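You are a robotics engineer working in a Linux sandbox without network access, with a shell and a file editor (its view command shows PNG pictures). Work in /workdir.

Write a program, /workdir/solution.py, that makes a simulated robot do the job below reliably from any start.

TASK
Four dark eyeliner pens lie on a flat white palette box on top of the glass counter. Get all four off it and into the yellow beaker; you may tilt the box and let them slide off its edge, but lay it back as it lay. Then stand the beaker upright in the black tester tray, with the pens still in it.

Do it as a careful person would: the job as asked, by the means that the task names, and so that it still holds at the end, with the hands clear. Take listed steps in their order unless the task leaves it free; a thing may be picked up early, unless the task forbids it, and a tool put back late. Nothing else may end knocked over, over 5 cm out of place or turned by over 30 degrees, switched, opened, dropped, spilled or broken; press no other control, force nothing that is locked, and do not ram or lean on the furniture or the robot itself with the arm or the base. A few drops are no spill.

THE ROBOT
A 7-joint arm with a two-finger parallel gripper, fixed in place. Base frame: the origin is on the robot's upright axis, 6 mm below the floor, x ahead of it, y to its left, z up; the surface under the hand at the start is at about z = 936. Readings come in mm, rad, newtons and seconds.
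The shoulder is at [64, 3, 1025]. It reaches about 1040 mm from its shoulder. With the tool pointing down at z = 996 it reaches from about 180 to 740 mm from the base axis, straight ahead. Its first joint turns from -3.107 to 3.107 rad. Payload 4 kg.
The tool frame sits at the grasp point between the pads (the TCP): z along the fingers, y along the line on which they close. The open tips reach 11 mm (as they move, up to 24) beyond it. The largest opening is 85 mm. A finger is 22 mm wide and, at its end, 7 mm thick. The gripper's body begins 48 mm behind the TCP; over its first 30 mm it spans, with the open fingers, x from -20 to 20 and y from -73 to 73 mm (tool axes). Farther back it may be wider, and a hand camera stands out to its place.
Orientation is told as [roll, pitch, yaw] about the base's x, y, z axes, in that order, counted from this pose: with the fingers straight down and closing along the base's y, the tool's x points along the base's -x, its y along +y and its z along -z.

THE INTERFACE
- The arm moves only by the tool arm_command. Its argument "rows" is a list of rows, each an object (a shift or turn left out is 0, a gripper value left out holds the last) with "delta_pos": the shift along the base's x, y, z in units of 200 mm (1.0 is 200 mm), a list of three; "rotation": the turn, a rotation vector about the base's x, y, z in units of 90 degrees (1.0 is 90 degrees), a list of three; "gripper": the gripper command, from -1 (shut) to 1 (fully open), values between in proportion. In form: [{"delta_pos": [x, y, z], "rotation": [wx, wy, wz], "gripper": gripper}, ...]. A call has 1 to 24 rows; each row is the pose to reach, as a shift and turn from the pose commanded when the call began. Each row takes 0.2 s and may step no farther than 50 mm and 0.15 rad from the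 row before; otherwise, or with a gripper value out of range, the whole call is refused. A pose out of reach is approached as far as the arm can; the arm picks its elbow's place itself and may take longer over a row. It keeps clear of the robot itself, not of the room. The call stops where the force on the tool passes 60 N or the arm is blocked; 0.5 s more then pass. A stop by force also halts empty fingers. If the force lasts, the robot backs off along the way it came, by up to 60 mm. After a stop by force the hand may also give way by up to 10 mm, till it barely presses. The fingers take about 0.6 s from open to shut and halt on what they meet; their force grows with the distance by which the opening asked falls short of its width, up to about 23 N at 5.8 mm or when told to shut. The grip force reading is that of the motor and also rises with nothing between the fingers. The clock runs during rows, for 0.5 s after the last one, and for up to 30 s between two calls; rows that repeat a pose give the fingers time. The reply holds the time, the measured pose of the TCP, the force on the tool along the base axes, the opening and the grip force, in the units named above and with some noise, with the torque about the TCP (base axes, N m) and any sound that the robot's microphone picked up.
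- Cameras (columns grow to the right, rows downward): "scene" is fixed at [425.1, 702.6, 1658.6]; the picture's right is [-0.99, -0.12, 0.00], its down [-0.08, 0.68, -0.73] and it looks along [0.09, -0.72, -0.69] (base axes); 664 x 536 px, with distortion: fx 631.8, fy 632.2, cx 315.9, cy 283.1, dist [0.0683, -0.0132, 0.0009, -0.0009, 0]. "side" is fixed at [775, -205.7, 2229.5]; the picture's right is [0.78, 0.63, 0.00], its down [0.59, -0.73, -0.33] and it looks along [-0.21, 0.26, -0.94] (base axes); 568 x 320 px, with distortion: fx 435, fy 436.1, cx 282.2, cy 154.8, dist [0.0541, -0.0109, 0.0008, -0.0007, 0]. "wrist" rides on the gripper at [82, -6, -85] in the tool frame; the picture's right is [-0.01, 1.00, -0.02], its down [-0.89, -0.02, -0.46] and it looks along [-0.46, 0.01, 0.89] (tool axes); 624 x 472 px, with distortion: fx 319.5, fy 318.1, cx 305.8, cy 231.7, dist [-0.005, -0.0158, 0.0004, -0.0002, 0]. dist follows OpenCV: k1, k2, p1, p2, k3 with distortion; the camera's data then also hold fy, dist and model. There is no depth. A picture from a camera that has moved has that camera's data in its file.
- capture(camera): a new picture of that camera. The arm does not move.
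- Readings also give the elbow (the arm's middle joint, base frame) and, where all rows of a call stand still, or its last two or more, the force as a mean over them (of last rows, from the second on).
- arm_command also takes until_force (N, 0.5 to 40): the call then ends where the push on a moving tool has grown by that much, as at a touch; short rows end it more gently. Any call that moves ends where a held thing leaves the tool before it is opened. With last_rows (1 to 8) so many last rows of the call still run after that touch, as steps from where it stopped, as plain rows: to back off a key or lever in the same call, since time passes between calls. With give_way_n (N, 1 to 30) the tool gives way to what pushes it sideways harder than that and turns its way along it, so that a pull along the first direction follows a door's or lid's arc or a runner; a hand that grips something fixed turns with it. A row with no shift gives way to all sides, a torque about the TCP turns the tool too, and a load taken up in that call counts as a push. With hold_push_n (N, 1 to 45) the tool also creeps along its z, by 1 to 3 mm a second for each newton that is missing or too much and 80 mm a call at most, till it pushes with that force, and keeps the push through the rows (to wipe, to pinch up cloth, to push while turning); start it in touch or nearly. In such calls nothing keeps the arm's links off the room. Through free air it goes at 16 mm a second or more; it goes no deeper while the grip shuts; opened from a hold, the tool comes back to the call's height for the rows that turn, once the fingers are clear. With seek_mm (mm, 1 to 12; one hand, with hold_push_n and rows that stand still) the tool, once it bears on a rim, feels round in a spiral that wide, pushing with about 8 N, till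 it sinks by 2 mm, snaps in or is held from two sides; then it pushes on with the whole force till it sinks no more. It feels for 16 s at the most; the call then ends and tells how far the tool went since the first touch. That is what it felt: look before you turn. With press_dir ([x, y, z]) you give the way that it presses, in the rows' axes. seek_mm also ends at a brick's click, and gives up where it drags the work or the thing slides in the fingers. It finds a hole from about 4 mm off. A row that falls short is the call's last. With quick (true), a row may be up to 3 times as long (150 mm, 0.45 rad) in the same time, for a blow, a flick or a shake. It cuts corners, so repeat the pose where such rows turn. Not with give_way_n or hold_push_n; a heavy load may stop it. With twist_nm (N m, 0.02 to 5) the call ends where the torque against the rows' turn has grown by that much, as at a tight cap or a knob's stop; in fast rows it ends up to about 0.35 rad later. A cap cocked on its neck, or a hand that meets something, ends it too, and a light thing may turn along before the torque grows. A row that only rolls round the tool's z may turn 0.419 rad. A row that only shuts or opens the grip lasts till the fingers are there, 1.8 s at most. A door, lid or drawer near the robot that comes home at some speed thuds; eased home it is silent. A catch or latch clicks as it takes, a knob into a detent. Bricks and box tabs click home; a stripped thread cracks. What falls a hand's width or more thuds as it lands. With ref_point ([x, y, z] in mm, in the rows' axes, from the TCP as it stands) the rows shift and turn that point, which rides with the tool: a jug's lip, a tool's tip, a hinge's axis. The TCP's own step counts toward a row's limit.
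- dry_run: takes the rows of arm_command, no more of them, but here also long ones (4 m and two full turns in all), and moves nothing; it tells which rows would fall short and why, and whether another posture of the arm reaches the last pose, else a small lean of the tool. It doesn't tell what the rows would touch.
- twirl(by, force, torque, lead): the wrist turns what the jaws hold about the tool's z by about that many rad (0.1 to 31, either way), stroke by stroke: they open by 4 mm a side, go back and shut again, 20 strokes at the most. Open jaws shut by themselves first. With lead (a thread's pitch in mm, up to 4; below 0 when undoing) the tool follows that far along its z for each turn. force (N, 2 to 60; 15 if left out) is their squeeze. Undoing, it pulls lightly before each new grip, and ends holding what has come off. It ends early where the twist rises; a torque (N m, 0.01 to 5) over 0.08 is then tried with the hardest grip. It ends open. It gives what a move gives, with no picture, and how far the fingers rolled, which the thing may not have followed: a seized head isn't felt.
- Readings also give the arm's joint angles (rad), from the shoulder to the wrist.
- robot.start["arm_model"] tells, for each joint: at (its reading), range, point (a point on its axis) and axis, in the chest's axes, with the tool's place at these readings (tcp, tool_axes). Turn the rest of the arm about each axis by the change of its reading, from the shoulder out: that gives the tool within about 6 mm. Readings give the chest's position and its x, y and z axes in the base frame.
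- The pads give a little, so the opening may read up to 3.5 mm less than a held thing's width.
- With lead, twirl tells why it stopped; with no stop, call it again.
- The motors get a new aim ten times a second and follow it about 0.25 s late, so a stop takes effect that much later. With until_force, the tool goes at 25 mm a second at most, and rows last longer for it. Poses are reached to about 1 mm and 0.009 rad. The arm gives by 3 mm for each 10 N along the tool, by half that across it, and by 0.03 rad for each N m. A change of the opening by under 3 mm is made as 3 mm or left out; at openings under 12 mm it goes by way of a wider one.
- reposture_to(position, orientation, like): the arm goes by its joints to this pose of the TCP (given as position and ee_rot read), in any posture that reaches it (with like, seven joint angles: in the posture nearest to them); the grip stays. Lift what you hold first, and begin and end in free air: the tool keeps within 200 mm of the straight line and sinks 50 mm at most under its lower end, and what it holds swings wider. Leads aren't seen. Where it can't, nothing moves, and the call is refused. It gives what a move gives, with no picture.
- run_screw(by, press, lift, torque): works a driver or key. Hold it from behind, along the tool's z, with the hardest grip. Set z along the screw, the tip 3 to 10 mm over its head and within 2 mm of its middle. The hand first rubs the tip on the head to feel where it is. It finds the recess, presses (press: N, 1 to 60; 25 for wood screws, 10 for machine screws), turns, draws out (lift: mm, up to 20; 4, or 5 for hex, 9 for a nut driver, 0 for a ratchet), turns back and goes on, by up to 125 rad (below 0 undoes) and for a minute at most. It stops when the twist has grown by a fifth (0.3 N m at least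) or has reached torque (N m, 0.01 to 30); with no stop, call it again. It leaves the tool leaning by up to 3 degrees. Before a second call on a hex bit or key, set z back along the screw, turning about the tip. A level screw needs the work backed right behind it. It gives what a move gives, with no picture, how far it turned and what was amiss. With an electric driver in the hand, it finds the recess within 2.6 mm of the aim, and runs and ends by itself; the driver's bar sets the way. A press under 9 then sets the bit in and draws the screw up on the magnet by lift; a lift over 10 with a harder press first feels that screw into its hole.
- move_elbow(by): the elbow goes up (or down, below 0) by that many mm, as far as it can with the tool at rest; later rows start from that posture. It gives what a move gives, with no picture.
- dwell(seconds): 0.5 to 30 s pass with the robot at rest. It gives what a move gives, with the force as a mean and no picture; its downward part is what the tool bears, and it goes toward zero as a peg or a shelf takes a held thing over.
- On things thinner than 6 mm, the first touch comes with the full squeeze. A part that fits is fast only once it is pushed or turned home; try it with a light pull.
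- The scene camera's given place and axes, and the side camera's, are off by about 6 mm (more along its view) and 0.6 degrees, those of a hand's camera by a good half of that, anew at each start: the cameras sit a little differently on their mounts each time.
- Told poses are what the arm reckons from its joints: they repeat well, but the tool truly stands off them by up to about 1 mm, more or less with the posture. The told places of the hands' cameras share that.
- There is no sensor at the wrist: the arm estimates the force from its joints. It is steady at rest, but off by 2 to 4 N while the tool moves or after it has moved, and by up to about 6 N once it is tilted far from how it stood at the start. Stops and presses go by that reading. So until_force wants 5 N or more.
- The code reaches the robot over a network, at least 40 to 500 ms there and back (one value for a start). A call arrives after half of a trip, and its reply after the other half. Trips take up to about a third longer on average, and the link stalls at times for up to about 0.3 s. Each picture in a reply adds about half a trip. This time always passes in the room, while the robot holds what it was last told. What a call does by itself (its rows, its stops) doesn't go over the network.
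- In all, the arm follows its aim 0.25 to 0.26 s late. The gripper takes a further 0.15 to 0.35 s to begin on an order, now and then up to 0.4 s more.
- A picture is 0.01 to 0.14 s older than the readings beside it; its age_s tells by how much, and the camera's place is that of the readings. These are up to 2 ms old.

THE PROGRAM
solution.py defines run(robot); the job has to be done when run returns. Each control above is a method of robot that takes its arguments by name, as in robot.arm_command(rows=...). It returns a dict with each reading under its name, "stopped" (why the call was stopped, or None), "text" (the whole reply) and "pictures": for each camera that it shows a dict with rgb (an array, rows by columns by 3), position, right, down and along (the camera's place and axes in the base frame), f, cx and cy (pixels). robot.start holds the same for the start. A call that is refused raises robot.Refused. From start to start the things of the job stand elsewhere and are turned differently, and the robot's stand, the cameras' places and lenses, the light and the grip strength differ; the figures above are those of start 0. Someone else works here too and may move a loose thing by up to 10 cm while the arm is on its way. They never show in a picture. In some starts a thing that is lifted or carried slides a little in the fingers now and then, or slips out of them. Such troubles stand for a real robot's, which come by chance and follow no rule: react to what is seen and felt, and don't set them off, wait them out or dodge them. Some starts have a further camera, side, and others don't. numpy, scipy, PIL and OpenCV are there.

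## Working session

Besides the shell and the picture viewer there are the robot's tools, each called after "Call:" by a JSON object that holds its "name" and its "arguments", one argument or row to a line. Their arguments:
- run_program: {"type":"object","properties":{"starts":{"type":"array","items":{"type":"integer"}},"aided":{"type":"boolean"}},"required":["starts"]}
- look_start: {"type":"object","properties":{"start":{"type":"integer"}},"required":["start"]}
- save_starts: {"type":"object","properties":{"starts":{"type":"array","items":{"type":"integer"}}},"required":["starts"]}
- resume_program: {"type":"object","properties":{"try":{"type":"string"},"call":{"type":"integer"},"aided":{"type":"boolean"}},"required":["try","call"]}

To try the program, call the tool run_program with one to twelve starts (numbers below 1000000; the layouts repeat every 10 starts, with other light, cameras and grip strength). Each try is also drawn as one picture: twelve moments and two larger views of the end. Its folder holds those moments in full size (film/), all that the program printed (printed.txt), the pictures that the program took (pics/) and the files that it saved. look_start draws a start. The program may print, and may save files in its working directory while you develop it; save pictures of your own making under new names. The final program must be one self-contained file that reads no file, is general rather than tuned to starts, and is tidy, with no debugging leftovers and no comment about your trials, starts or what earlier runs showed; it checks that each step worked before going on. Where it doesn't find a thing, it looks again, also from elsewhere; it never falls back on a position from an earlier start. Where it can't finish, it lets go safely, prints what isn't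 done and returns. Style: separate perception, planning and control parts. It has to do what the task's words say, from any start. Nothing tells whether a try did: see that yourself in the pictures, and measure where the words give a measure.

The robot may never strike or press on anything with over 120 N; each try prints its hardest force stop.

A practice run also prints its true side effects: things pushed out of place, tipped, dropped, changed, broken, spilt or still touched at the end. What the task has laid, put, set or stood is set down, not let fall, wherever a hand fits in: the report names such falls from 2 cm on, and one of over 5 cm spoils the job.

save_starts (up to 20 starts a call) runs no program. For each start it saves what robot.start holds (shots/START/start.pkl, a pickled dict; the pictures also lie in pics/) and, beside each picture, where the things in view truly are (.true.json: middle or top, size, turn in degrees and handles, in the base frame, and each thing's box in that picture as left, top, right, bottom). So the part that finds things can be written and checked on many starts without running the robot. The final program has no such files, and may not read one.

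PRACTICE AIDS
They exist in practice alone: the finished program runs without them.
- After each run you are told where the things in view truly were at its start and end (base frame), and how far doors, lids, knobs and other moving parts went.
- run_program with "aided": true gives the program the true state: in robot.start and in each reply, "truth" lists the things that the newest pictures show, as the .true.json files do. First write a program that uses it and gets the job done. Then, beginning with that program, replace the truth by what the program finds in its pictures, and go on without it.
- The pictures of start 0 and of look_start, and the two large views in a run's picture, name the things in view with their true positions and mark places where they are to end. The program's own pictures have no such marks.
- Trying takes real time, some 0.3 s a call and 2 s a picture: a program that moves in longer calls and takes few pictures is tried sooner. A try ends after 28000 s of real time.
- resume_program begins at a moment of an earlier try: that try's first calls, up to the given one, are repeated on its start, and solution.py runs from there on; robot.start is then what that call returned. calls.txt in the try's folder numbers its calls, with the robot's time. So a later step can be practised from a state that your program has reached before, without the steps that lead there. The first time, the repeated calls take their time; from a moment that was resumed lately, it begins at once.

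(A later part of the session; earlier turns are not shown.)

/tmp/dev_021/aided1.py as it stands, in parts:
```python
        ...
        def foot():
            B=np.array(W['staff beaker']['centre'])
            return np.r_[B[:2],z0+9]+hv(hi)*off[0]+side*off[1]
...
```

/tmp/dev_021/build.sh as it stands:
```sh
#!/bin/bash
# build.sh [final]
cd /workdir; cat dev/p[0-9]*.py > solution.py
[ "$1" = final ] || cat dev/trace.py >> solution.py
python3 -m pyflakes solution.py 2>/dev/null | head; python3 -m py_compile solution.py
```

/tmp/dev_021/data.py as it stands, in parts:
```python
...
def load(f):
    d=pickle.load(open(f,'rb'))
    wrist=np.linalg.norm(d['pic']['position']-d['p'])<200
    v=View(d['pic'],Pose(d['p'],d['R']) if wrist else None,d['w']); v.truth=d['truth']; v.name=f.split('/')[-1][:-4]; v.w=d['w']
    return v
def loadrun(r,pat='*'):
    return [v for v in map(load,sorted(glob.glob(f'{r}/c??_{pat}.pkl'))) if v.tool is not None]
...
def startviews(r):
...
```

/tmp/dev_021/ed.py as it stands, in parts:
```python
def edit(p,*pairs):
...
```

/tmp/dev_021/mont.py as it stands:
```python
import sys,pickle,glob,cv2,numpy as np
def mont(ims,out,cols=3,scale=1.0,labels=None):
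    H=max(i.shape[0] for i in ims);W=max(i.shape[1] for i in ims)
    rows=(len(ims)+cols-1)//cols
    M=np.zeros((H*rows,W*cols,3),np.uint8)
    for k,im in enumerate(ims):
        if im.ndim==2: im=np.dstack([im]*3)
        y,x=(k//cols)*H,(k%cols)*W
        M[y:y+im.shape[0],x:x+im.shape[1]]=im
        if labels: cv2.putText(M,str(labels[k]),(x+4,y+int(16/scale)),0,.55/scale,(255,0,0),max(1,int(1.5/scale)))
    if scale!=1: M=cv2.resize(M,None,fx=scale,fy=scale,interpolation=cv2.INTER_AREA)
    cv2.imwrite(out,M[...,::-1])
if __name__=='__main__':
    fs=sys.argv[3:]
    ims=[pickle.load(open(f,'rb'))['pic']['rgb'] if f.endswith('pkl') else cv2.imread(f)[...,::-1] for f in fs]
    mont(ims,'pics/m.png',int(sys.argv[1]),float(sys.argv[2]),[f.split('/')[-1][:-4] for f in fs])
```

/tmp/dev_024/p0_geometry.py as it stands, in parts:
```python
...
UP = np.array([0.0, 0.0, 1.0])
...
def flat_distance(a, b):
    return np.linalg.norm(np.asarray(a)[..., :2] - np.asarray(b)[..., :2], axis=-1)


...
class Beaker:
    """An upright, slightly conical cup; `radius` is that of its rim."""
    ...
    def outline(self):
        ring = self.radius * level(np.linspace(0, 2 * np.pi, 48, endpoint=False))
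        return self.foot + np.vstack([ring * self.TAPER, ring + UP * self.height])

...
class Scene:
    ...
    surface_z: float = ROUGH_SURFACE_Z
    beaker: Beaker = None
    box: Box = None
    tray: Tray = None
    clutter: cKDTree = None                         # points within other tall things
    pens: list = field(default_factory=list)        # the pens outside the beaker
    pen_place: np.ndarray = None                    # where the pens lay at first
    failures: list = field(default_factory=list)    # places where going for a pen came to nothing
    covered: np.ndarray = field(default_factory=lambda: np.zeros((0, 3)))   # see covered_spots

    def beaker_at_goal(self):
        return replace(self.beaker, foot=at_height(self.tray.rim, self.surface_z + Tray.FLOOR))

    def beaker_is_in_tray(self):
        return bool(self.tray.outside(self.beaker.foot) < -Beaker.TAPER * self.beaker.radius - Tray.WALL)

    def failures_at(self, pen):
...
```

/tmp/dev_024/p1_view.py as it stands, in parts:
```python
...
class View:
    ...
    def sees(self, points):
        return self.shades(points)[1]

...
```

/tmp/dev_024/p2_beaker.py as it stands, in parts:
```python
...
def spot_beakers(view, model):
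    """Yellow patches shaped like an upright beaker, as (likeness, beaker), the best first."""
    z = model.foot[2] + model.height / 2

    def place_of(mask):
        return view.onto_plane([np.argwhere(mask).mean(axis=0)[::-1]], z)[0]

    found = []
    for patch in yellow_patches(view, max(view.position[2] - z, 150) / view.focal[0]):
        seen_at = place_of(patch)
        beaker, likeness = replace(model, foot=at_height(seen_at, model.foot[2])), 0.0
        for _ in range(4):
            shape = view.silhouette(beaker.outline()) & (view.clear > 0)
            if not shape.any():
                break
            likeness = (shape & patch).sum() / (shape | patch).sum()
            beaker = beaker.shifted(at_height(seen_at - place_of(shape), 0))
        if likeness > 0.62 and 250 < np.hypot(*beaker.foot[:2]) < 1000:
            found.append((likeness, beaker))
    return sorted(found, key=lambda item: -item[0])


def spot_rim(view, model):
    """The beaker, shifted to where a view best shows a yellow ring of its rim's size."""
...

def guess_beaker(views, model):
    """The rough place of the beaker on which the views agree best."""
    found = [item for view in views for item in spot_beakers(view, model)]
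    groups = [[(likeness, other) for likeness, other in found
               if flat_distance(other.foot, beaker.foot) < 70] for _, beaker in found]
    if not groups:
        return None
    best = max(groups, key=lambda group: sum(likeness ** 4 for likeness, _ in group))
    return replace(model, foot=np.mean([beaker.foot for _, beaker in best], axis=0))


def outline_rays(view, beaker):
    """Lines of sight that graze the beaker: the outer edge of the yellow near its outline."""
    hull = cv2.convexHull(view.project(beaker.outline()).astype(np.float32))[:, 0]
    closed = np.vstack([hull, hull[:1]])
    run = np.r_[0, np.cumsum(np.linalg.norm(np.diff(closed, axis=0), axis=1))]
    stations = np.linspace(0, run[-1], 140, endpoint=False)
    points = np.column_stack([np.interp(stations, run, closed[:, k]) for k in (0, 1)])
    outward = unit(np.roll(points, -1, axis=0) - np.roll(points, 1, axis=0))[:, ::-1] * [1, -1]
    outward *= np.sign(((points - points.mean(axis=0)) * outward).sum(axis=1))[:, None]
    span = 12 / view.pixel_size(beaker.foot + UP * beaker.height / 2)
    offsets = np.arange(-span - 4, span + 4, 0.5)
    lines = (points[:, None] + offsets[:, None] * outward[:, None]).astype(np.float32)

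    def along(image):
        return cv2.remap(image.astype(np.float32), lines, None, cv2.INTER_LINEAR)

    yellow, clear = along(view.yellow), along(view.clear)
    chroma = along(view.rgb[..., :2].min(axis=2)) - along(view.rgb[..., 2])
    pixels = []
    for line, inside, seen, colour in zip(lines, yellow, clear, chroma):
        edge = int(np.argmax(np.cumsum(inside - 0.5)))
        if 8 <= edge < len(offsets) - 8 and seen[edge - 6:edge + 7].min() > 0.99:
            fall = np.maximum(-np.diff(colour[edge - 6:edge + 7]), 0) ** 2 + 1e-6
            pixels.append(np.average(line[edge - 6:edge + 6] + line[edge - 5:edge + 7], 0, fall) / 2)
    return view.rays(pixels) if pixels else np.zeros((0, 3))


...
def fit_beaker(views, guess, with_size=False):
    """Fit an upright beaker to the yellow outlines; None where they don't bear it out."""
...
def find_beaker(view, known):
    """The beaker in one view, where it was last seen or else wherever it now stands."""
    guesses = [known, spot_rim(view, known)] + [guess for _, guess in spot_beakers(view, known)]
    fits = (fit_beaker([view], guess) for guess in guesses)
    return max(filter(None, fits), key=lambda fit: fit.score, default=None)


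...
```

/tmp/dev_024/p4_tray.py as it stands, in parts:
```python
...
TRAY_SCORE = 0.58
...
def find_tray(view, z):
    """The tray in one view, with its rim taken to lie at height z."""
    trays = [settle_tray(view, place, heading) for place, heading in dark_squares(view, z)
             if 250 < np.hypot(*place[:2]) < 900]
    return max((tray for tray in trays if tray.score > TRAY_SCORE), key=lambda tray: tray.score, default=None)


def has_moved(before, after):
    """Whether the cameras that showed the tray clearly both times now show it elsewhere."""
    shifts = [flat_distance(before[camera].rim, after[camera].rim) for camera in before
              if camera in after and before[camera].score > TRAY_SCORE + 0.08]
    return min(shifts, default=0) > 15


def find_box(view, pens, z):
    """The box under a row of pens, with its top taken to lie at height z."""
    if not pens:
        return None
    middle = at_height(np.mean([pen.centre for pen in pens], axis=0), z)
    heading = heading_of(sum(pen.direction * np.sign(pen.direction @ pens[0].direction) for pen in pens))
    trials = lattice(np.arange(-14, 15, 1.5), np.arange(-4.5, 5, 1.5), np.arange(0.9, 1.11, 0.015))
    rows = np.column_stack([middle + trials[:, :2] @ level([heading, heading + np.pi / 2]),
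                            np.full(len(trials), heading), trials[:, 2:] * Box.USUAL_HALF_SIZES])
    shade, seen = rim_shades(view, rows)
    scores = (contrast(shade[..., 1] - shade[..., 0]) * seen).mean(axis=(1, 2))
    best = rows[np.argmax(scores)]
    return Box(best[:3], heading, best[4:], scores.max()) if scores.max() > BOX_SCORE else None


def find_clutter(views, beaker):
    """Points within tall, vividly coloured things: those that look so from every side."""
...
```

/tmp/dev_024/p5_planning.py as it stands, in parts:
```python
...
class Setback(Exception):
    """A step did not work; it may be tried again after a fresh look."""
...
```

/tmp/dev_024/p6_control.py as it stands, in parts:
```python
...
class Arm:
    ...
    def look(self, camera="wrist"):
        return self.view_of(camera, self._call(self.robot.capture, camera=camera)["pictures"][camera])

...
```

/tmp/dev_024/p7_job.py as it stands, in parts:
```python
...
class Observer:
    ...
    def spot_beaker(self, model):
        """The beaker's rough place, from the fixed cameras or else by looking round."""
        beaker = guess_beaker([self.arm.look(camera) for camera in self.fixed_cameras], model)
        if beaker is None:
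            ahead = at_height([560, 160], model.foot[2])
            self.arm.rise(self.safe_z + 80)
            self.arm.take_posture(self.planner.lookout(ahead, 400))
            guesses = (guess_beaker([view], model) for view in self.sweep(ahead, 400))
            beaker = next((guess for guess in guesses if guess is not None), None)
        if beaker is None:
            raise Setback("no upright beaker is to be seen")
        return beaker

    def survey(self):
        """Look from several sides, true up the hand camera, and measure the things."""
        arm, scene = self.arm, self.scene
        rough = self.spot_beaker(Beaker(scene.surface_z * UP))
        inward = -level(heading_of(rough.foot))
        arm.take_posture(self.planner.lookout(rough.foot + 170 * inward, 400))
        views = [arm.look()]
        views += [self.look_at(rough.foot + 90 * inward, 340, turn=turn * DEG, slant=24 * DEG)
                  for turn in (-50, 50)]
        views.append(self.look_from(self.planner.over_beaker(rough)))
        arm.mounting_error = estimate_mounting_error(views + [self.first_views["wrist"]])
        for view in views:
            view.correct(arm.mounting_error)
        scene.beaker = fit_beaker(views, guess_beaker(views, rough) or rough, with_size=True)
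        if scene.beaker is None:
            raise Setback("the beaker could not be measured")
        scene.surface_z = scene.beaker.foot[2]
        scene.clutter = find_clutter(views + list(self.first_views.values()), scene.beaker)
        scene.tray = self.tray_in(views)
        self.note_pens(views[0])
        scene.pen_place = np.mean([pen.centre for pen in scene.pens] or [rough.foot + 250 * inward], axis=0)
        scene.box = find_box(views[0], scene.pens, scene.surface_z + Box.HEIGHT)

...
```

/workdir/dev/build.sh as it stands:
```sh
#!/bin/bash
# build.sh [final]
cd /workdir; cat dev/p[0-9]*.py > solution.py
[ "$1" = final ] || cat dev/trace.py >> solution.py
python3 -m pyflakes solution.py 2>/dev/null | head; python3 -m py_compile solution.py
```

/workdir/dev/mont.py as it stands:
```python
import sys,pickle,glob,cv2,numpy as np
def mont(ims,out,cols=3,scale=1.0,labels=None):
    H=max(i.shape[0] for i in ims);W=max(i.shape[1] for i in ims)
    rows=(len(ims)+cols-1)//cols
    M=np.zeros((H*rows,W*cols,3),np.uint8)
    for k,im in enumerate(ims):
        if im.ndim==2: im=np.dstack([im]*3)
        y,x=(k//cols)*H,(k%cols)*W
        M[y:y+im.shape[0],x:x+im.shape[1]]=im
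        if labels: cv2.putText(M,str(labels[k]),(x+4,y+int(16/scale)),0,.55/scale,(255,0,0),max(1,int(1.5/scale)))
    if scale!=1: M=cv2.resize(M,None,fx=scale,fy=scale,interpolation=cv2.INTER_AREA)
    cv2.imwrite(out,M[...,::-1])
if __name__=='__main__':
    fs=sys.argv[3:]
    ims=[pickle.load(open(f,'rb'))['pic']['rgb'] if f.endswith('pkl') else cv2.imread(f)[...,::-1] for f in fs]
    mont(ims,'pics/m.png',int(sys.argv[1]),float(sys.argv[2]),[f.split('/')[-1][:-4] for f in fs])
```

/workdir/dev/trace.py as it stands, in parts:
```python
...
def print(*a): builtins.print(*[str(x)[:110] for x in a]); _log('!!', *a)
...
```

View /workdir/pics/m.png

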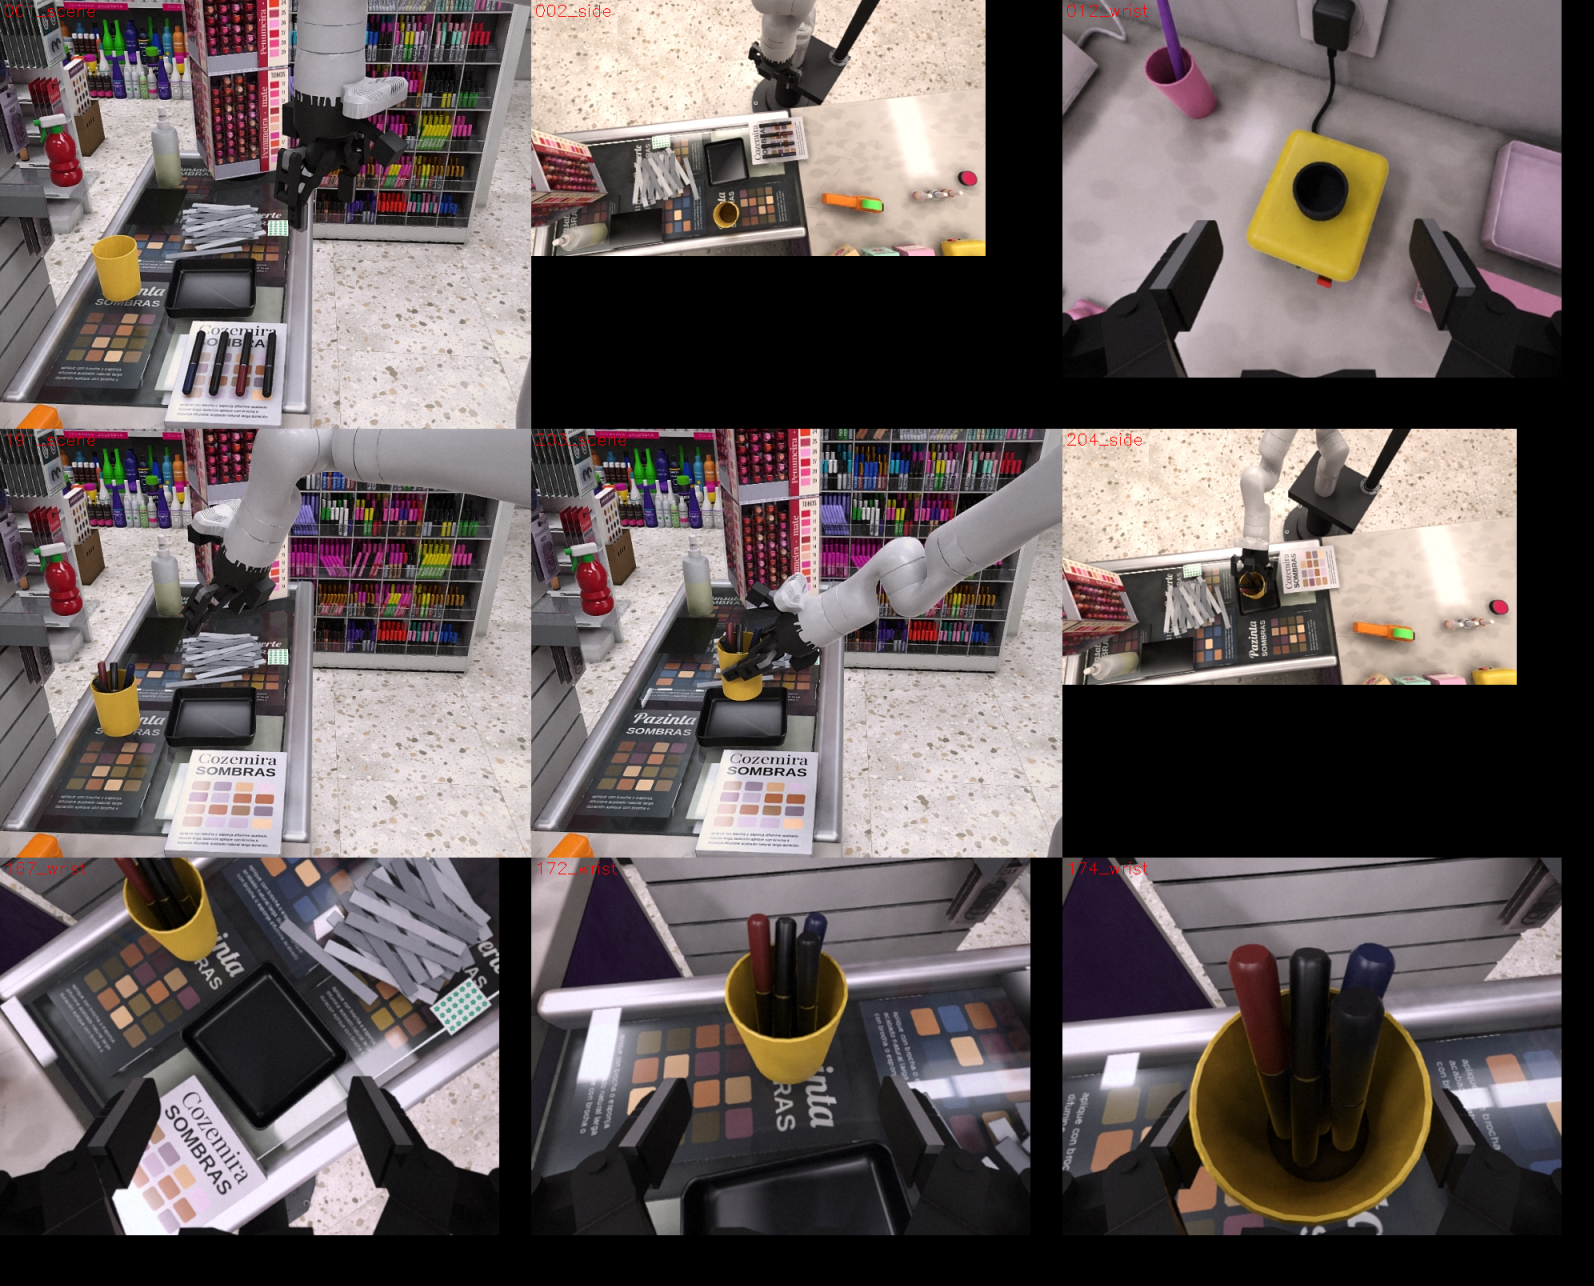

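```bash
cd /workdir; ls shots | tr '\n' ' '; echo; ls shots/0 shots/0/pics; head -c 600 shots/0/pics/*scene.true.json
```

```text
0 1 10 11 12 13 14 15 16 17 18 19 2 3 4 5 6 7 8 9 
shots/0:
pics
start.pkl

shots/0/pics:
000_scene.json
000_scene.png
000_scene.true.json
000_side.json
000_side.png
000_side.true.json
000_wrist.json
000_wrist.png
000_wrist.true.json
{"time_s": 0.0, "things": [{"name": "eyeliner", "centre": [424.0, 133.0, 959.0], "size": [14.0, 14.0, 115.0], "yaw": -142.0, "tilt": 90, "foot_top_z": [951.0, 968.0], "box": [330, 339, 383, 399]}, {"name": "staff beaker", "centre": [714.0, 255.0, 983.0], "size": [79.0, 75.0, 91.0], "yaw": -30.0, "tilt": 2, "foot_top_z": [936.0, 1030.0], "box": [79, 364, 156, 458]}, {"name": "eyeliner", "centre": [451.0, 154.0, 959.0], "size": [14.0, 14.0, 115.0], "yaw": -142.0, "tilt": 90, "foot_top_z": [950.0, 968.0], "box": [310, 348, 363, 411]}, {"name": "eyeliner", "centre": [477.0, 175.0, 958.0], "size": 
```

Call:
{"name": "save_starts", "arguments": {
  "starts": [1000,1001,1002,1003,1004,1005,1006,1007,1008,1009,1010,1011,1012,1013,1014,1015,1016,1017,1018,1019]
}}

```text
shots/1000: start.pkl, pics/000_scene.true.json, pics/000_wrist.true.json, pics/000_side.true.json
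shots/1001: start.pkl, pics/000_scene.true.json, pics/000_wrist.true.json, pics/000_side.true.json
shots/1002: start.pkl, pics/000_scene.true.json, pics/000_wrist.true.json, pics/000_side.true.json
shots/1003: start.pkl, pics/000_scene.true.json, pics/000_wrist.true.json, pics/000_side.true.json
shots/1004: start.pkl, pics/000_scene.true.json, pics/000_wrist.true.json, pics/000_side.true.json
shots/1005: start.pkl, pics/000_scene.true.json, pics/000_wrist.true.json, pics/000_side.true.json
shots/1006: start.pkl, pics/000_scene.true.json, pics/000_wrist.true.json, pics/000_side.true.json
shots/1007: start.pkl, pics/000_scene.true.json, pics/000_wrist.true.json, pics/000_side.true.json
shots/1008: start.pkl, pics/000_scene.true.json, pics/000_wrist.true.json, pics/000_side.true.json
shots/1009: start.pkl, pics/000_scene.true.json, pics/000_wrist.true.json, pics/000_side.true.json
shots/1010: start.pkl, pics/000_scene.true.json, pics/000_wrist.true.json, pics/000_side.true.json
shots/1011: start.pkl, pics/000_scene.true.json, pics/000_wrist.true.json, pics/000_side.true.json
shots/1012: start.pkl, pics/000_scene.true.json, pics/000_wrist.true.json, pics/000_side.true.json
shots/1013: start.pkl, pics/000_scene.true.json, pics/000_wrist.true.json, pics/000_side.true.json
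shots/1014: start.pkl, pics/000_scene.true.json, pics/000_wrist.true.json, pics/000_side.true.json
shots/1015: start.pkl, pics/000_scene.true.json, pics/000_wrist.true.json, pics/000_side.true.json
shots/1016: start.pkl, pics/000_scene.true.json, pics/000_wrist.true.json, pics/000_side.true.json
shots/1017: start.pkl, pics/000_scene.true.json, pics/000_wrist.true.json, pics/000_side.true.json
shots/1018: start.pkl, pics/000_scene.true.json, pics/000_wrist.true.json, pics/000_side.true.json
shots/1019: start.pkl, pics/000_scene.true.json, pics/000_wrist.true.json, pics/000_side.true.json
```

```bash
cd /workdir; cat > dev/t_spot.py <<'E'
exec(open('/workdir/dev/data.py').read())
import re
B={0:(714,255),1:(700,325),2:(662,408),3:(681,279),4:(748,146),5:(730,174),6:(632,305),7:(659,226),8:(759,277),9:(815,227)}
D={}
for r in glob.glob('runs/*')+glob.glob('shots/*'):
    if os.path.exists(r+'/pics/000_scene.png'): D.setdefault(int(re.findall(r'\d+',r)[-1]),r)
if __name__=='__main__':
  for n in sorted(D,key=lambda n:(n%10,n)):
    V=[v for v in startviews(D[n]) if v.name!='wrist']; t=np.array(B[n%10]); out=[]
    for v in V:
        c=spot_beakers(v,Beaker(936*UP))
        out.append(v.name[:2]+':'+','.join(f'{l:.2f}' for l,b in c if flat_distance(b.foot,t)<70)+''.join(f' F{l:.2f}{b.foot[:2].astype(int)}v{v.sees(b.outline()).mean():.1f}' for l,b in c if flat_distance(b.foot,t)>=70))
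    g=guess_beaker(V,Beaker(936*UP))
    print(n,'NONE' if g is None else int(flat_distance(g.foot,t)),*out)
E
python3 dev/t_spot.py
```

```text
0 7 sc:0.98,0.95,0.94 si:0.94,0.92,0.82
10 8 sc:0.97,0.96,0.92 si:0.91,0.90,0.71
30 8 sc:0.96,0.89 si:0.89,0.78,0.68
40 0 sc:0.97,0.93 si:0.91,0.90,0.85
100 8 sc:0.96,0.95,0.91 si:0.92,0.91 F0.73[486 804]v0.4 F0.72[487 807]v0.4
110 6 sc:0.97,0.94 si:0.93,0.89,0.63
120 5 sc:0.98,0.95,0.93 si:0.95,0.93,0.85
140 5 sc:0.97,0.95,0.92 si:0.91,0.91,0.81
150 9 sc:0.97,0.94,0.94 si:0.96,0.87 F0.66[481 798]v0.6 F0.62[477 798]v0.6
1000 9 sc:0.96,0.96,0.91 si:0.95,0.89,0.83
1010 4 sc:0.97,0.93 si:0.96,0.92,0.91
1 7 sc:0.95,0.95,0.88 si:0.96,0.92,0.89
11 10 sc:0.96,0.95,0.93 si:0.95,0.93,0.91
21 1 sc:0.97,0.93 si:0.93,0.89,0.77
41 0 sc:0.97,0.97,0.92 si:0.95,0.90,0.85
101 11 sc:0.97,0.96,0.85 si:0.94
111 1 sc:0.97,0.94,0.81 si:0.96,0.89,0.82
121 9 sc:0.97,0.94,0.86 si:0.93,0.90,0.66
141 9 sc:0.97,0.96 si:0.93,0.92,0.82
151 11 sc:0.97,0.97,0.89 si:0.94,0.91,0.90
1001 6 sc:0.97,0.94,0.93 si:0.94,0.94,0.82
1011 8 sc:0.98,0.94 si:0.93,0.91,0.74
2 6 sc:0.98,0.94 si:0.92,0.91,0.72
12 9 sc:0.97,0.95,0.90 si:0.98,0.93,0.88
42 7 sc:0.99,0.94 si:0.97,0.89
102 13 sc:0.98,0.93,0.93 si:0.94,0.89
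112 7 sc:0.98,0.92,0.62 si:0.93,0.93,0.64
122 10 sc:0.98,0.96,0.89 si:0.96,0.93,0.84
132 3 sc:0.98,0.95,0.91 si:0.94,0.89,0.88
142 3 sc:0.98,0.95,0.93 si:0.95,0.90,0.65 F0.66[303 925]v0.8 F0.62[302 922]v0.8
152 6 sc:0.98,0.97 si:0.95,0.91,0.83
1002 4 sc:0.97,0.94 si:0.96,0.90,0.89
1012 5 sc:0.97,0.95 si:0.95,0.93
3 3 sc:0.96,0.94,0.91 si:0.94,0.78
13 4 sc:0.98,0.96,0.90 si:0.95,0.87,0.75
23 3 sc:0.98,0.94,0.91 si:0.93,0.92,0.81
43 4 sc:0.97,0.95,0.93 si:0.95,0.89,0.81
103 6 sc:0.97,0.96,0.92 si:0.93,0.89,0.76
113 2 sc:0.97,0.95,0.91 si:0.91,0.89,0.70
123 9 sc:0.97,0.96,0.91 si:0.91,0.90,0.75
133 5 sc:0.98,0.94 si:0.92,0.85
143 6 sc:0.96,0.93,0.86 si:0.95,0.89
1003 1 sc:0.97,0.92 si:0.95,0.82,0.66
1013 8 sc:0.97,0.96,0.87 si:0.91,0.83
4 11 sc:0.86,0.79 si:0.88,0.73
14 3 sc:0.90,0.86,0.82 si:0.87,0.74
44 4 sc:0.90,0.84 si:0.88,0.79,0.68
104 7 sc:0.84,0.79 si:0.81,0.62
114 5 sc:0.85,0.81,0.75 si:0.93,0.81
124 7 sc:0.87,0.81 si:0.67
134 5 sc:0.88,0.81,0.75 si:0.93,0.81,0.68
144 699 sc:0.86,0.82,0.77 si:0.85 F0.90[458 781]v0.5 F0.90[461 785]v0.4 F0.89[459 784]v0.5
1004 10 sc:0.83,0.78 si:0.91,0.75
1014 7 sc:0.88,0.84,0.79 si:0.88,0.77,0.68 F0.63[484 796]v0.6
5 10 sc:0.95,0.93,0.88 si:0.96,0.92,0.82 F0.65[458 795]v0.3
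15 10 sc:0.96,0.95,0.90 si:0.97,0.90,0.87
45 13 sc:0.98,0.95 si:0.93,0.92
105 1 sc:0.96,0.92 si:0.93,0.88,0.72
115 6 sc:0.96,0.96,0.91 si:0.96,0.92,0.84
125 1 sc:0.98,0.95,0.94 si:0.96,0.93
135 8 sc:0.96,0.96 si:0.94,0.93,0.66
145 8 sc:0.96,0.96 si:0.91,0.89,0.77
1005 2 sc:0.97,0.94,0.94 si:0.93,0.90,0.76
1015 4 sc:0.97,0.92,0.91 si:0.95,0.95,0.90
6 10 sc:0.97,0.96,0.92 si:0.95,0.95,0.88
16 10 sc:0.98,0.94,0.93 si:0.95,0.91,0.89
46 8 sc:0.98,0.94 F0.69[305 837]v0.7 F0.67[305 839]v0.7 si:0.95,0.91,0.86
106 16 sc:0.98,0.93,0.92 si:0.93,0.86,0.83
116 4 sc:0.97,0.96,0.93 si:0.96
126 9 sc:0.98,0.95,0.94 si:0.95,0.84,0.84
136 7 sc:0.96,0.91 si:0.93,0.89
146 1 sc:0.96,0.91,0.87 si:0.94,0.89,0.81
1006 3 sc:0.98,0.95,0.91 si:0.94,0.90,0.86 F0.89[318 863]v0.7 F0.88[317 860]v0.7 F0.87[317 858]v0.7
1016 6 sc:0.97,0.95 si:0.96,0.87
7 11 sc:0.95,0.87 si:0.92,0.91,0.73
17 2 sc:0.88,0.82 si:0.93,0.76
27 11 sc:0.95,0.94,0.87 si:0.94,0.81
47 2 sc:0.93,0.90,0.85 si:0.95,0.78,0.69
107 3 sc:0.97,0.95,0.90 si:0.98,0.88,0.74
117 7 sc:0.91,0.85,0.79 si:0.95,0.87,0.78
137 9 sc:0.88,0.84,0.78 si:0.97,0.91,0.81
147 1 sc:0.97,0.94,0.88 si:0.95,0.83
1007 2 sc:0.88,0.86,0.82 si:0.95,0.82
1017 6 sc:0.93,0.89,0.84 si:0.97,0.88,0.76
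8 4 sc:0.96,0.94 si:0.91,0.91
18 1 sc:0.94,0.91,0.87 si:0.94,0.92
28 5 sc:0.95,0.93 si:0.93,0.87,0.78 F0.79[452 869]v0.9 F0.78[451 869]v0.9 F0.77[453 867]v0.9
48 4 sc:0.96,0.95 si:0.93,0.88,0.81 F0.70[461 878]v0.6 F0.67[461 872]v0.6 F0.66[461 874]v0.6
108 8 sc:0.94,0.94,0.89 si:0.93,0.91,0.83
118 6 sc:0.94,0.90,0.89 si:0.93,0.87
128 1 sc:0.97,0.95,0.95 si:0.95,0.89,0.82
138 5 sc:0.95,0.91,0.79 si:0.93,0.93,0.65
148 5 sc:0.96,0.91,0.86 si:0.95,0.89,0.84
1008 4 sc:0.96,0.94,0.90 si:0.94,0.89,0.88
1018 7 sc:0.94,0.94 si:0.90,0.78
9 10 sc:0.87,0.81,0.74 si:0.81,0.70
19 5 sc:0.82,0.76 si:0.82,0.72,0.62
49 0 sc:0.88 si:0.83,0.69
109 4 sc:0.86,0.80 si:0.84,0.69
119 14 sc:0.86,0.79,0.71 si:0.81,0.65
129 14 sc:0.80,0.77 si:0.76
139 6 sc:0.84,0.78,0.71 si:0.80,0.66
149 15 sc:0.85,0.81,0.75 si:0.83,0.68 F0.70[443 825]v0.6 F0.68[440 829]v0.6
1009 2 sc:0.86,0.82 si:0.78,0.67
1019 20 sc:0.85,0.80,0.74 F0.68[689 522]v1.0 si:
```

```bash
cd /workdir; python3 - <<'E'
exec(open('/workdir/dev/ed.py').read())
edit('p2_beaker.py',
('''    """Yellow patches shaped like an upright beaker, as (likeness, beaker), the best first."""''',
 '''    """Beakers at the yellow patches shaped like one; those seen best and most wholly come first."""'''),
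('''            found.append((likeness, beaker))
    return sorted(found, key=lambda item: -item[0])''',
'''            found.append(replace(beaker, score=likeness ** 4 * view.sees(beaker.outline()).mean() ** 2))
    return sorted(found, key=lambda beaker: -beaker.score)'''),
(('def guess_beaker','def outline_rays'),
'''def guess_beaker(views, model, doubted=()):
    """The rough place of the beaker on which the views agree best; doubted places count for less."""
    sightings = [spot_beakers(view, model) for view in views]

    def agreeing_with(guess):
        near = ([other for other in seen if flat_distance(other.foot, guess.foot) < 70] for seen in sightings)
        return [beakers[0] for beakers in near if beakers]

    def credit(group):
        doubts = sum(flat_distance(place, group[0].foot) < 70 for place in doubted)
        return sum(beaker.score for beaker in group) * 0.2 ** doubts

    best = max(map(agreeing_with, itertools.chain(*sightings)), key=credit, default=None)
    return replace(model, foot=np.mean([beaker.foot for beaker in best], axis=0)) if best else None


'''),
("[known, spot_rim(view, known)] + [guess for _, guess in spot_beakers(view, known)]","[known, spot_rim(view, known), *spot_beakers(view, known)]"))
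edit('p4_tray.py',(('def has_moved','def find_box'),'''def has_moved(before, after):
    """Whether the cameras that showed the tray clearly both times now show it elsewhere.

    A shift that comes with a change of size only means that one of its sides is hidden.
    """
    def shift(old, new):
        return flat_distance(old.rim, new.rim) - abs(old.half_sizes.sum() - new.half_sizes.sum())

    return min((shift(tray, after[camera]) for camera, tray in before.items()
                if camera in after and tray.score > TRAY_SCORE + 0.08), default=0) > 15


'''))
edit('p0_geometry.py',('''    covered: np.ndarray =''','''    doubted: list = field(default_factory=list)     # places where something yellow proved no beaker
    covered: np.ndarray ='''))
edit('p7_job.py',
('''        beaker = guess_beaker([self.arm.look(camera) for camera in self.fixed_cameras], model)
        if beaker is None:''','''        doubted = self.scene.doubted
        beaker = guess_beaker([self.arm.look(camera) for camera in self.fixed_cameras], model, doubted)
        if beaker is None or any(flat_distance(place, beaker.foot) < 70 for place in doubted):'''),
('guess_beaker([view], model) for view','guess_beaker([view], model, doubted) for view'),
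('''        scene.beaker = fit_beaker(views, guess_beaker(views, rough) or rough, with_size=True)
        if scene.beaker is None:
            raise Setback("the beaker could not be measured")
        scene.surface_z = scene.beaker.foot[2]
        scene.clutter = find_clutter(views + list(self.first_views.values()), scene.beaker)
''','''        beaker = fit_beaker(views, guess_beaker(views, rough) or rough, with_size=True)
        if beaker is None or flat_distance(beaker.foot, rough.foot) > 70:
            scene.doubted.append(rough.foot)
            raise Setback("a closer look showed no beaker where one was expected")
        scene.beaker, scene.surface_z = beaker, beaker.foot[2]
        scene.clutter = find_clutter(views + list(self.first_views.values()), beaker)
'''))
E
grep -n "def guess_beaker" -B3 -A22 dev/p2_beaker.py; grep -n "def has_moved" -A16 dev/p4_tray.py; python3 dev/mont.py 3 0.9 shots/1019/pics/000_{scene,side,wrist}.png
```

```text
53-    return model.shifted(shifts.reshape(-1, 3)[np.argmax(fit)])
54-
55-
56:def guess_beaker(views, model, doubted=()):
57-    """The rough place of the beaker on which the views agree best; doubted places count for less."""
58-    sightings = [spot_beakers(view, model) for view in views]
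59-
60-    def agreeing_with(guess):
61-        near = ([other for other in seen if flat_distance(other.foot, guess.foot) < 70] for seen in sightings)
62-        return [beakers[0] for beakers in near if beakers]
63-
64-    def credit(group):
65-        doubts = sum(flat_distance(place, group[0].foot) < 70 for place in doubted)
66-        return sum(beaker.score for beaker in group) * 0.2 ** doubts
67-
68-    best = max(map(agreeing_with, itertools.chain(*sightings)), key=credit, default=None)
69-    return replace(model, foot=np.mean([beaker.foot for beaker in best], axis=0)) if best else None
70-
71-
72-def outline_rays(view, beaker):
73-    """Lines of sight that graze the beaker: the outer edge of the yellow near its outline."""
74-    hull = cv2.convexHull(view.project(beaker.outline()).astype(np.float32))[:, 0]
75-    closed = np.vstack([hull, hull[:1]])
76-    run = np.r_[0, np.cumsum(np.linalg.norm(np.diff(closed, axis=0), axis=1))]
77-    stations = np.linspace(0, run[-1], 140, endpoint=False)
78-    points = np.column_stack([np.interp(stations, run, closed[:, k]) for k in (0, 1)])
74:def has_moved(before, after):
75-    """Whether the cameras that showed the tray clearly both times now show it elsewhere.
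76-
77-    A shift that comes with a change of size only means that one of its sides is hidden.
78-    """
79-    def shift(old, new):
80-        return flat_distance(old.rim, new.rim) - abs(old.half_sizes.sum() - new.half_sizes.sum())
81-
82-    return min((shift(tray, after[camera]) for camera, tray in before.items()
83-                if camera in after and tray.score > TRAY_SCORE + 0.08), default=0) > 15
84-
85-
86-def find_box(view, pens, z):
87-    """The box under a row of pens, with its top taken to lie at height z."""
88-    if not pens:
89-        return None
90-    middle = at_height(np.mean([pen.centre for pen in pens], axis=0), z)
```

View /workdir/pics/m.png

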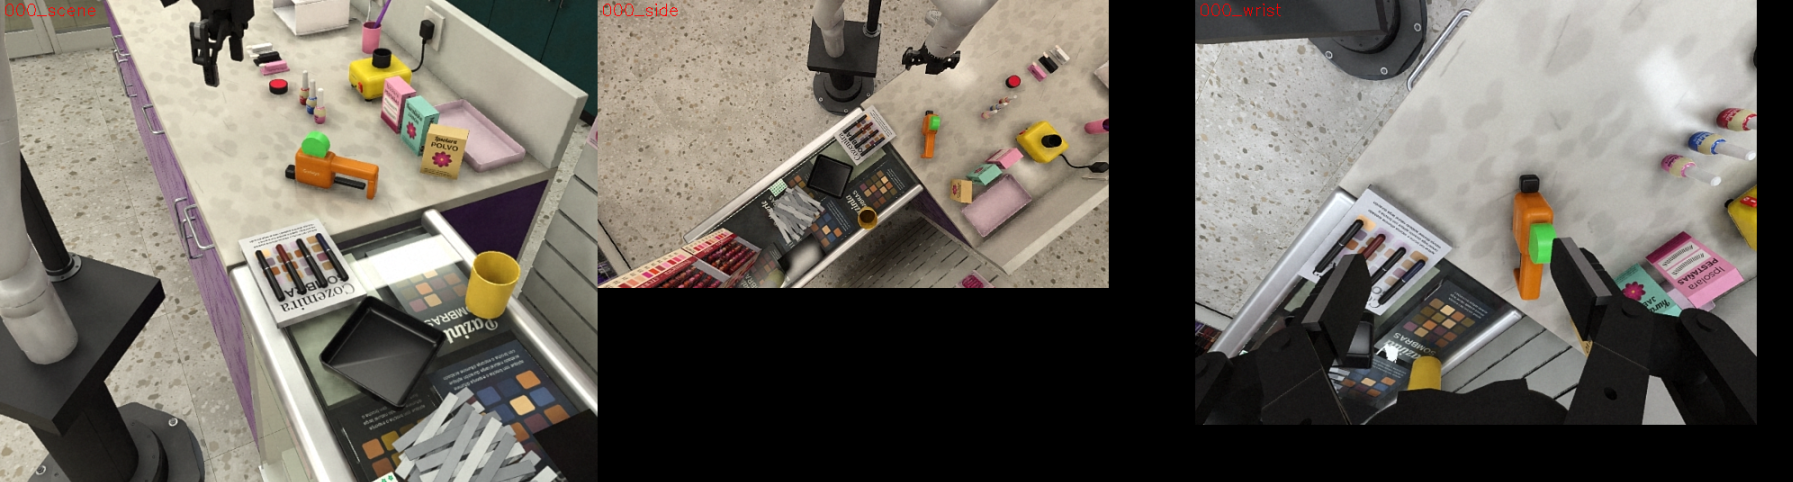

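```bash
cd /workdir; python3 - <<'E'
s=open('dev/t_spot.py').read()
s=s[:s.index("if __name__")]+'''if __name__=='__main__':
  err=[]
  for n in sorted(D,key=lambda n:(n%10,n)):
    V=[v for v in startviews(D[n]) if v.name!='wrist']; t=np.array(B[n%10]); out=[]; fl=0
    for v in V:
        c=spot_beakers(v,Beaker(936*UP)); f=max([b.score for b in c if flat_distance(b.foot,t)>=70],default=0); fl+=f
        out.append(f"{v.name}: {max([b.score for b in c if flat_distance(b.foot,t)<70],default=0):.2f} F{f:.2f}")
    e=[999 if g is None else int(flat_distance(g.foot,t)) for g in (guess_beaker(W,Beaker(936*UP)) for W in (V,V[:1]))]; err.append(e)
    if fl or max(e)>30 or len(V)<2: print(n,e,*out)
  print(len(err),np.max(err,axis=0))
'''
open('dev/t_spot.py','w').write(s)
E
python3 dev/t_spot.py
cat > /tmp/b.py <<'E'
exec(open('/workdir/dev/data.py').read())
# survey views: new guess vs fit
for r in sorted(glob.glob('runs/0*')):
    V=loadrun(r,'survey')[:4]
    if len(V)<4 or int(r[5:8])<7: continue
    if int(r[5:8]) not in (7,8,10,21): continue
    rough=guess_beaker([v for v in startviews(r) if v.name=='scene'],Beaker(936*UP))
    g=guess_beaker(V,rough); b=fit_beaker(V,g,True)
    print(r[5:],[round(max([x.score for x in spot_beakers(v,rough)],default=0),2).__float__() for v in V],round(flat_distance(g.foot,b.foot)),round(flat_distance(rough.foot,b.foot)),b.score)
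E
timeout 400 python3 /tmp/b.py
```

```text
100 [9, 5] scene: 0.85 F0.00 side: 0.71 F0.05
150 [8, 16] scene: 0.90 F0.00 side: 0.84 F0.07
142 [2, 9] scene: 0.90 F0.00 side: 0.80 F0.11
144 [14, 31] scene: 0.54 F0.00 side: 0.52 F0.17
1014 [7, 14] scene: 0.60 F0.00 side: 0.59 F0.06
5 [10, 22] scene: 0.82 F0.00 side: 0.86 F0.01
46 [9, 14] scene: 0.93 F0.13 side: 0.80 F0.00
1006 [3, 4] scene: 0.91 F0.00 side: 0.79 F0.28
28 [5, 3] scene: 0.81 F0.00 side: 0.73 F0.29
48 [4, 2] scene: 0.84 F0.00 side: 0.74 F0.08
149 [12, 27] scene: 0.51 F0.00 side: 0.47 F0.10
1019 [21, 21] scene: 0.53 F0.21 side: 0.00 F0.00
105 [21 31]
007_start100 [0.63, 0.89, 0.89, 0.94] 2 4 414
007_start101 [0.87, 0.84, 0.87, 0.83] 4 16 503
007_start102 [0.9, 0.88, 0.87, 0.94] 11 21 448
007_start103 [0.6, 0.95, 0.93, 0.87] 0 17 468
007_start104 [0.46, 0.37, 0.42, 0.31] 8 6 409
007_start105 [0.85, 0.84, 0.88, 0.95] 4 17 489
007_start106 [0.93, 0.87, 0.9, 0.94] 5 20 488
007_start107 [0.65, 0.66, 0.68, 0.57] 1 5 422
007_start108 [0.78, 0.72, 0.72, 0.64] 5 12 545
007_start109 [0.48, 0.41, 0.42, 0.32] 10 7 422
008_start102 [0.92, 0.89, 0.88, 0.93] 11 21 447
008_start105 [0.87, 0.86, 0.9, 0.95] 4 17 490
008_start109 [0.48, 0.41, 0.4, 0.32] 10 7 426
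008_start4 [0.55, 0.44, 0.49, 0.38] 7 19 482
010_start114 [0.57, 0.48, 0.54, 0.39] 4 16 391
010_start115 [0.93, 0.89, 0.91, 0.92] 0 9 495
010_start118 [0.85, 0.65, 0.83, 0.77] 0 10 459
010_start119 [0.38, 0.32, 0.33, 0.25] 7 17 341
010_start120 [0.81, 0.88, 0.9, 0.95] 4 13 394
010_start121 [0.86, 0.87, 0.88, 0.81] 1 21 438
010_start122 [0.85, 0.83, 0.83, 0.85] 6 24 327
010_start123 [0.57, 0.87, 0.91, 0.96] 5 19 396
010_start124 [0.55, 0.43, 0.47, 0.39] 9 10 546
010_start125 [0.88, 0.89, 0.88, 0.95] 4 5 457
010_start126 [0.93, 0.87, 0.88, 0.93] 2 19 469
010_start128 [0.78, 0.82, 0.8, 0.89] 11 10 353
021_start133 [0.88, 0.9, 0.92, 0.8] 4 11 506
021_start134 [0.57, 0.49, 0.51, 0.43] 7 1 471
021_start135 [0.9, 0.87, 0.91, 0.96] 5 22 458
021_start136 [0.74, 0.86, 0.91, 0.91] 3 13 454
021_start137 [0.82, 0.75, 0.77, 0.71] 5 18 521
021_start138 [0.69, 0.66, 0.82, 0.76] 2 8 496
021_start139 [0.35, 0.32, 0.32, 0.19] 2 11 432
021_start140 [0.91, 0.92, 0.92, 0.93] 1 10 540
021_start141 [0.69, 0.87, 0.87, 0.94] 7 4 399
021_start142 [0.89, 0.89, 0.91, 0.92] 7 11 540
```

```bash
cd /workdir; awk 'length>110 {print FILENAME": "FNR}' dev/p[0-9]*.py; grep -l -i "tray has been moved" runs/*/printed.txt; ls runs/021_start133 | grep -v "place_pen\|insert\|lower\|look_into" | tr '\n' ' '; diff <(cat dev/p[0-9]*.py) solution.py | wc -l
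```

```text
runs/015_start129/printed.txt
runs/024_start144/printed.txt
c00_spot_beaker.pkl c01_spot_beaker.pkl c02_survey.pkl c03_survey.pkl c04_survey.pkl c05_survey.pkl c32_search_for_pens.pkl c33_search_for_pens.pkl c34_place_tray.pkl c35_tray_by_fixed_cameras.pkl c36_tray_by_fixed_cameras.pkl c37_grasp_beaker.pkl c38_grasp_beaker.pkl c39_check_held_beaker.pkl c40_tray_by_fixed_cameras.pkl c41_tray_by_fixed_cameras.pkl c42_check_held_beaker.pkl c44_place_tray.pkl calls.txt film film.png log.txt pics printed.txt solution.py 80
```

```bash
cd /workdir; cat > /tmp/d.py <<'E'
exec(open('/workdir/dev/data.py').read())
for r in ['runs/015_start129']+sorted(glob.glob('runs/021*')+glob.glob('runs/010*')):
    F=sorted(glob.glob(r+'/c??_tray_by_fixed_cameras.pkl'))[:4]
    if len(F)<4: continue
    V=[load(f) for f in F]; out=[]
    for z in (950,956,963):
        T=[find_tray(v,z) for v in V]; ref=next((t for t in T[:2] if t),None)
        T=[t if t and ref and flat_distance(t.rim,ref.rim)<130 else None for t in T]
        be={k:t for k,t in enumerate(T[:2]) if t}; af={k:t for k,t in enumerate(T[2:]) if t}
        out.append(f"{has_moved(be,af)}"+str([(round(flat_distance(be[k].rim,af[k].rim)),round(be[k].half_sizes.sum()-af[k].half_sizes.sum())) for k in be if k in af]))
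    print(r[5:],*out)
E
timeout 550 python3 /tmp/d.py
```

```text
015_start129 False[(0, 0)] False[(0, 0)] False[(0, 0)]
010_start114 False[] False[] False[]
010_start115 False[] False[] False[]
010_start118 False[] False[] False[]
010_start119 False[] False[] False[]
010_start120 False[] False[] False[]
010_start121 False[] False[] False[]
010_start122 False[(1, -1)] False[(1, -1)] False[]
010_start123 False[(9, -7)] False[(9, -7)] False[(9, -7)]
010_start124 False[] False[] False[]
010_start125 False[] False[] False[]
010_start126 False[] False[] False[]
010_start128 False[] False[] False[]
021_start133 False[(2, -2)] False[] False[(2, -2)]
021_start134 False[] False[] False[]
021_start135 False[] False[] False[]
021_start136 False[] False[] False[]
021_start137 False[] False[] False[]
021_start138 False[] False[] False[]
021_start139 False[] False[] False[]
021_start140 False[] False[] False[]
021_start141 False[(1, 1)] False[(1, 1)] False[(0, 0)]
021_start142 False[] False[] False[]
```

```bash
cd /workdir; grep -n "traymove" -A4 dev/scen.py | cut -c1-200; dev/build.sh; cat >> solution.py <<'E'
_run_all = run
def run(robot):
    if robot.start["position"][1] < 1e9 and int(robot.start["pictures"]["scene"]["position"][0]) != 15:
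        robot.start["pictures"].pop("side", None)
    print(list(robot.start["pictures"]))
    _run_all(robot)
E
```

```text
55:def has_moved(a, b): return True if once('traymove') else _hm(a, b)
56-_pp2 = Job.pick_pen
57-def _p2(self, pen, grasp):
58-    _pp2(self, pen, grasp); sc = self.scene; a = self.arm; bx = sc.box
59-    u = level(bx.heading); u = u * np.sign(u @ (sc.tray.rim - bx.rim)); w = np.cross(UP, u); z = sc.surface_z
```

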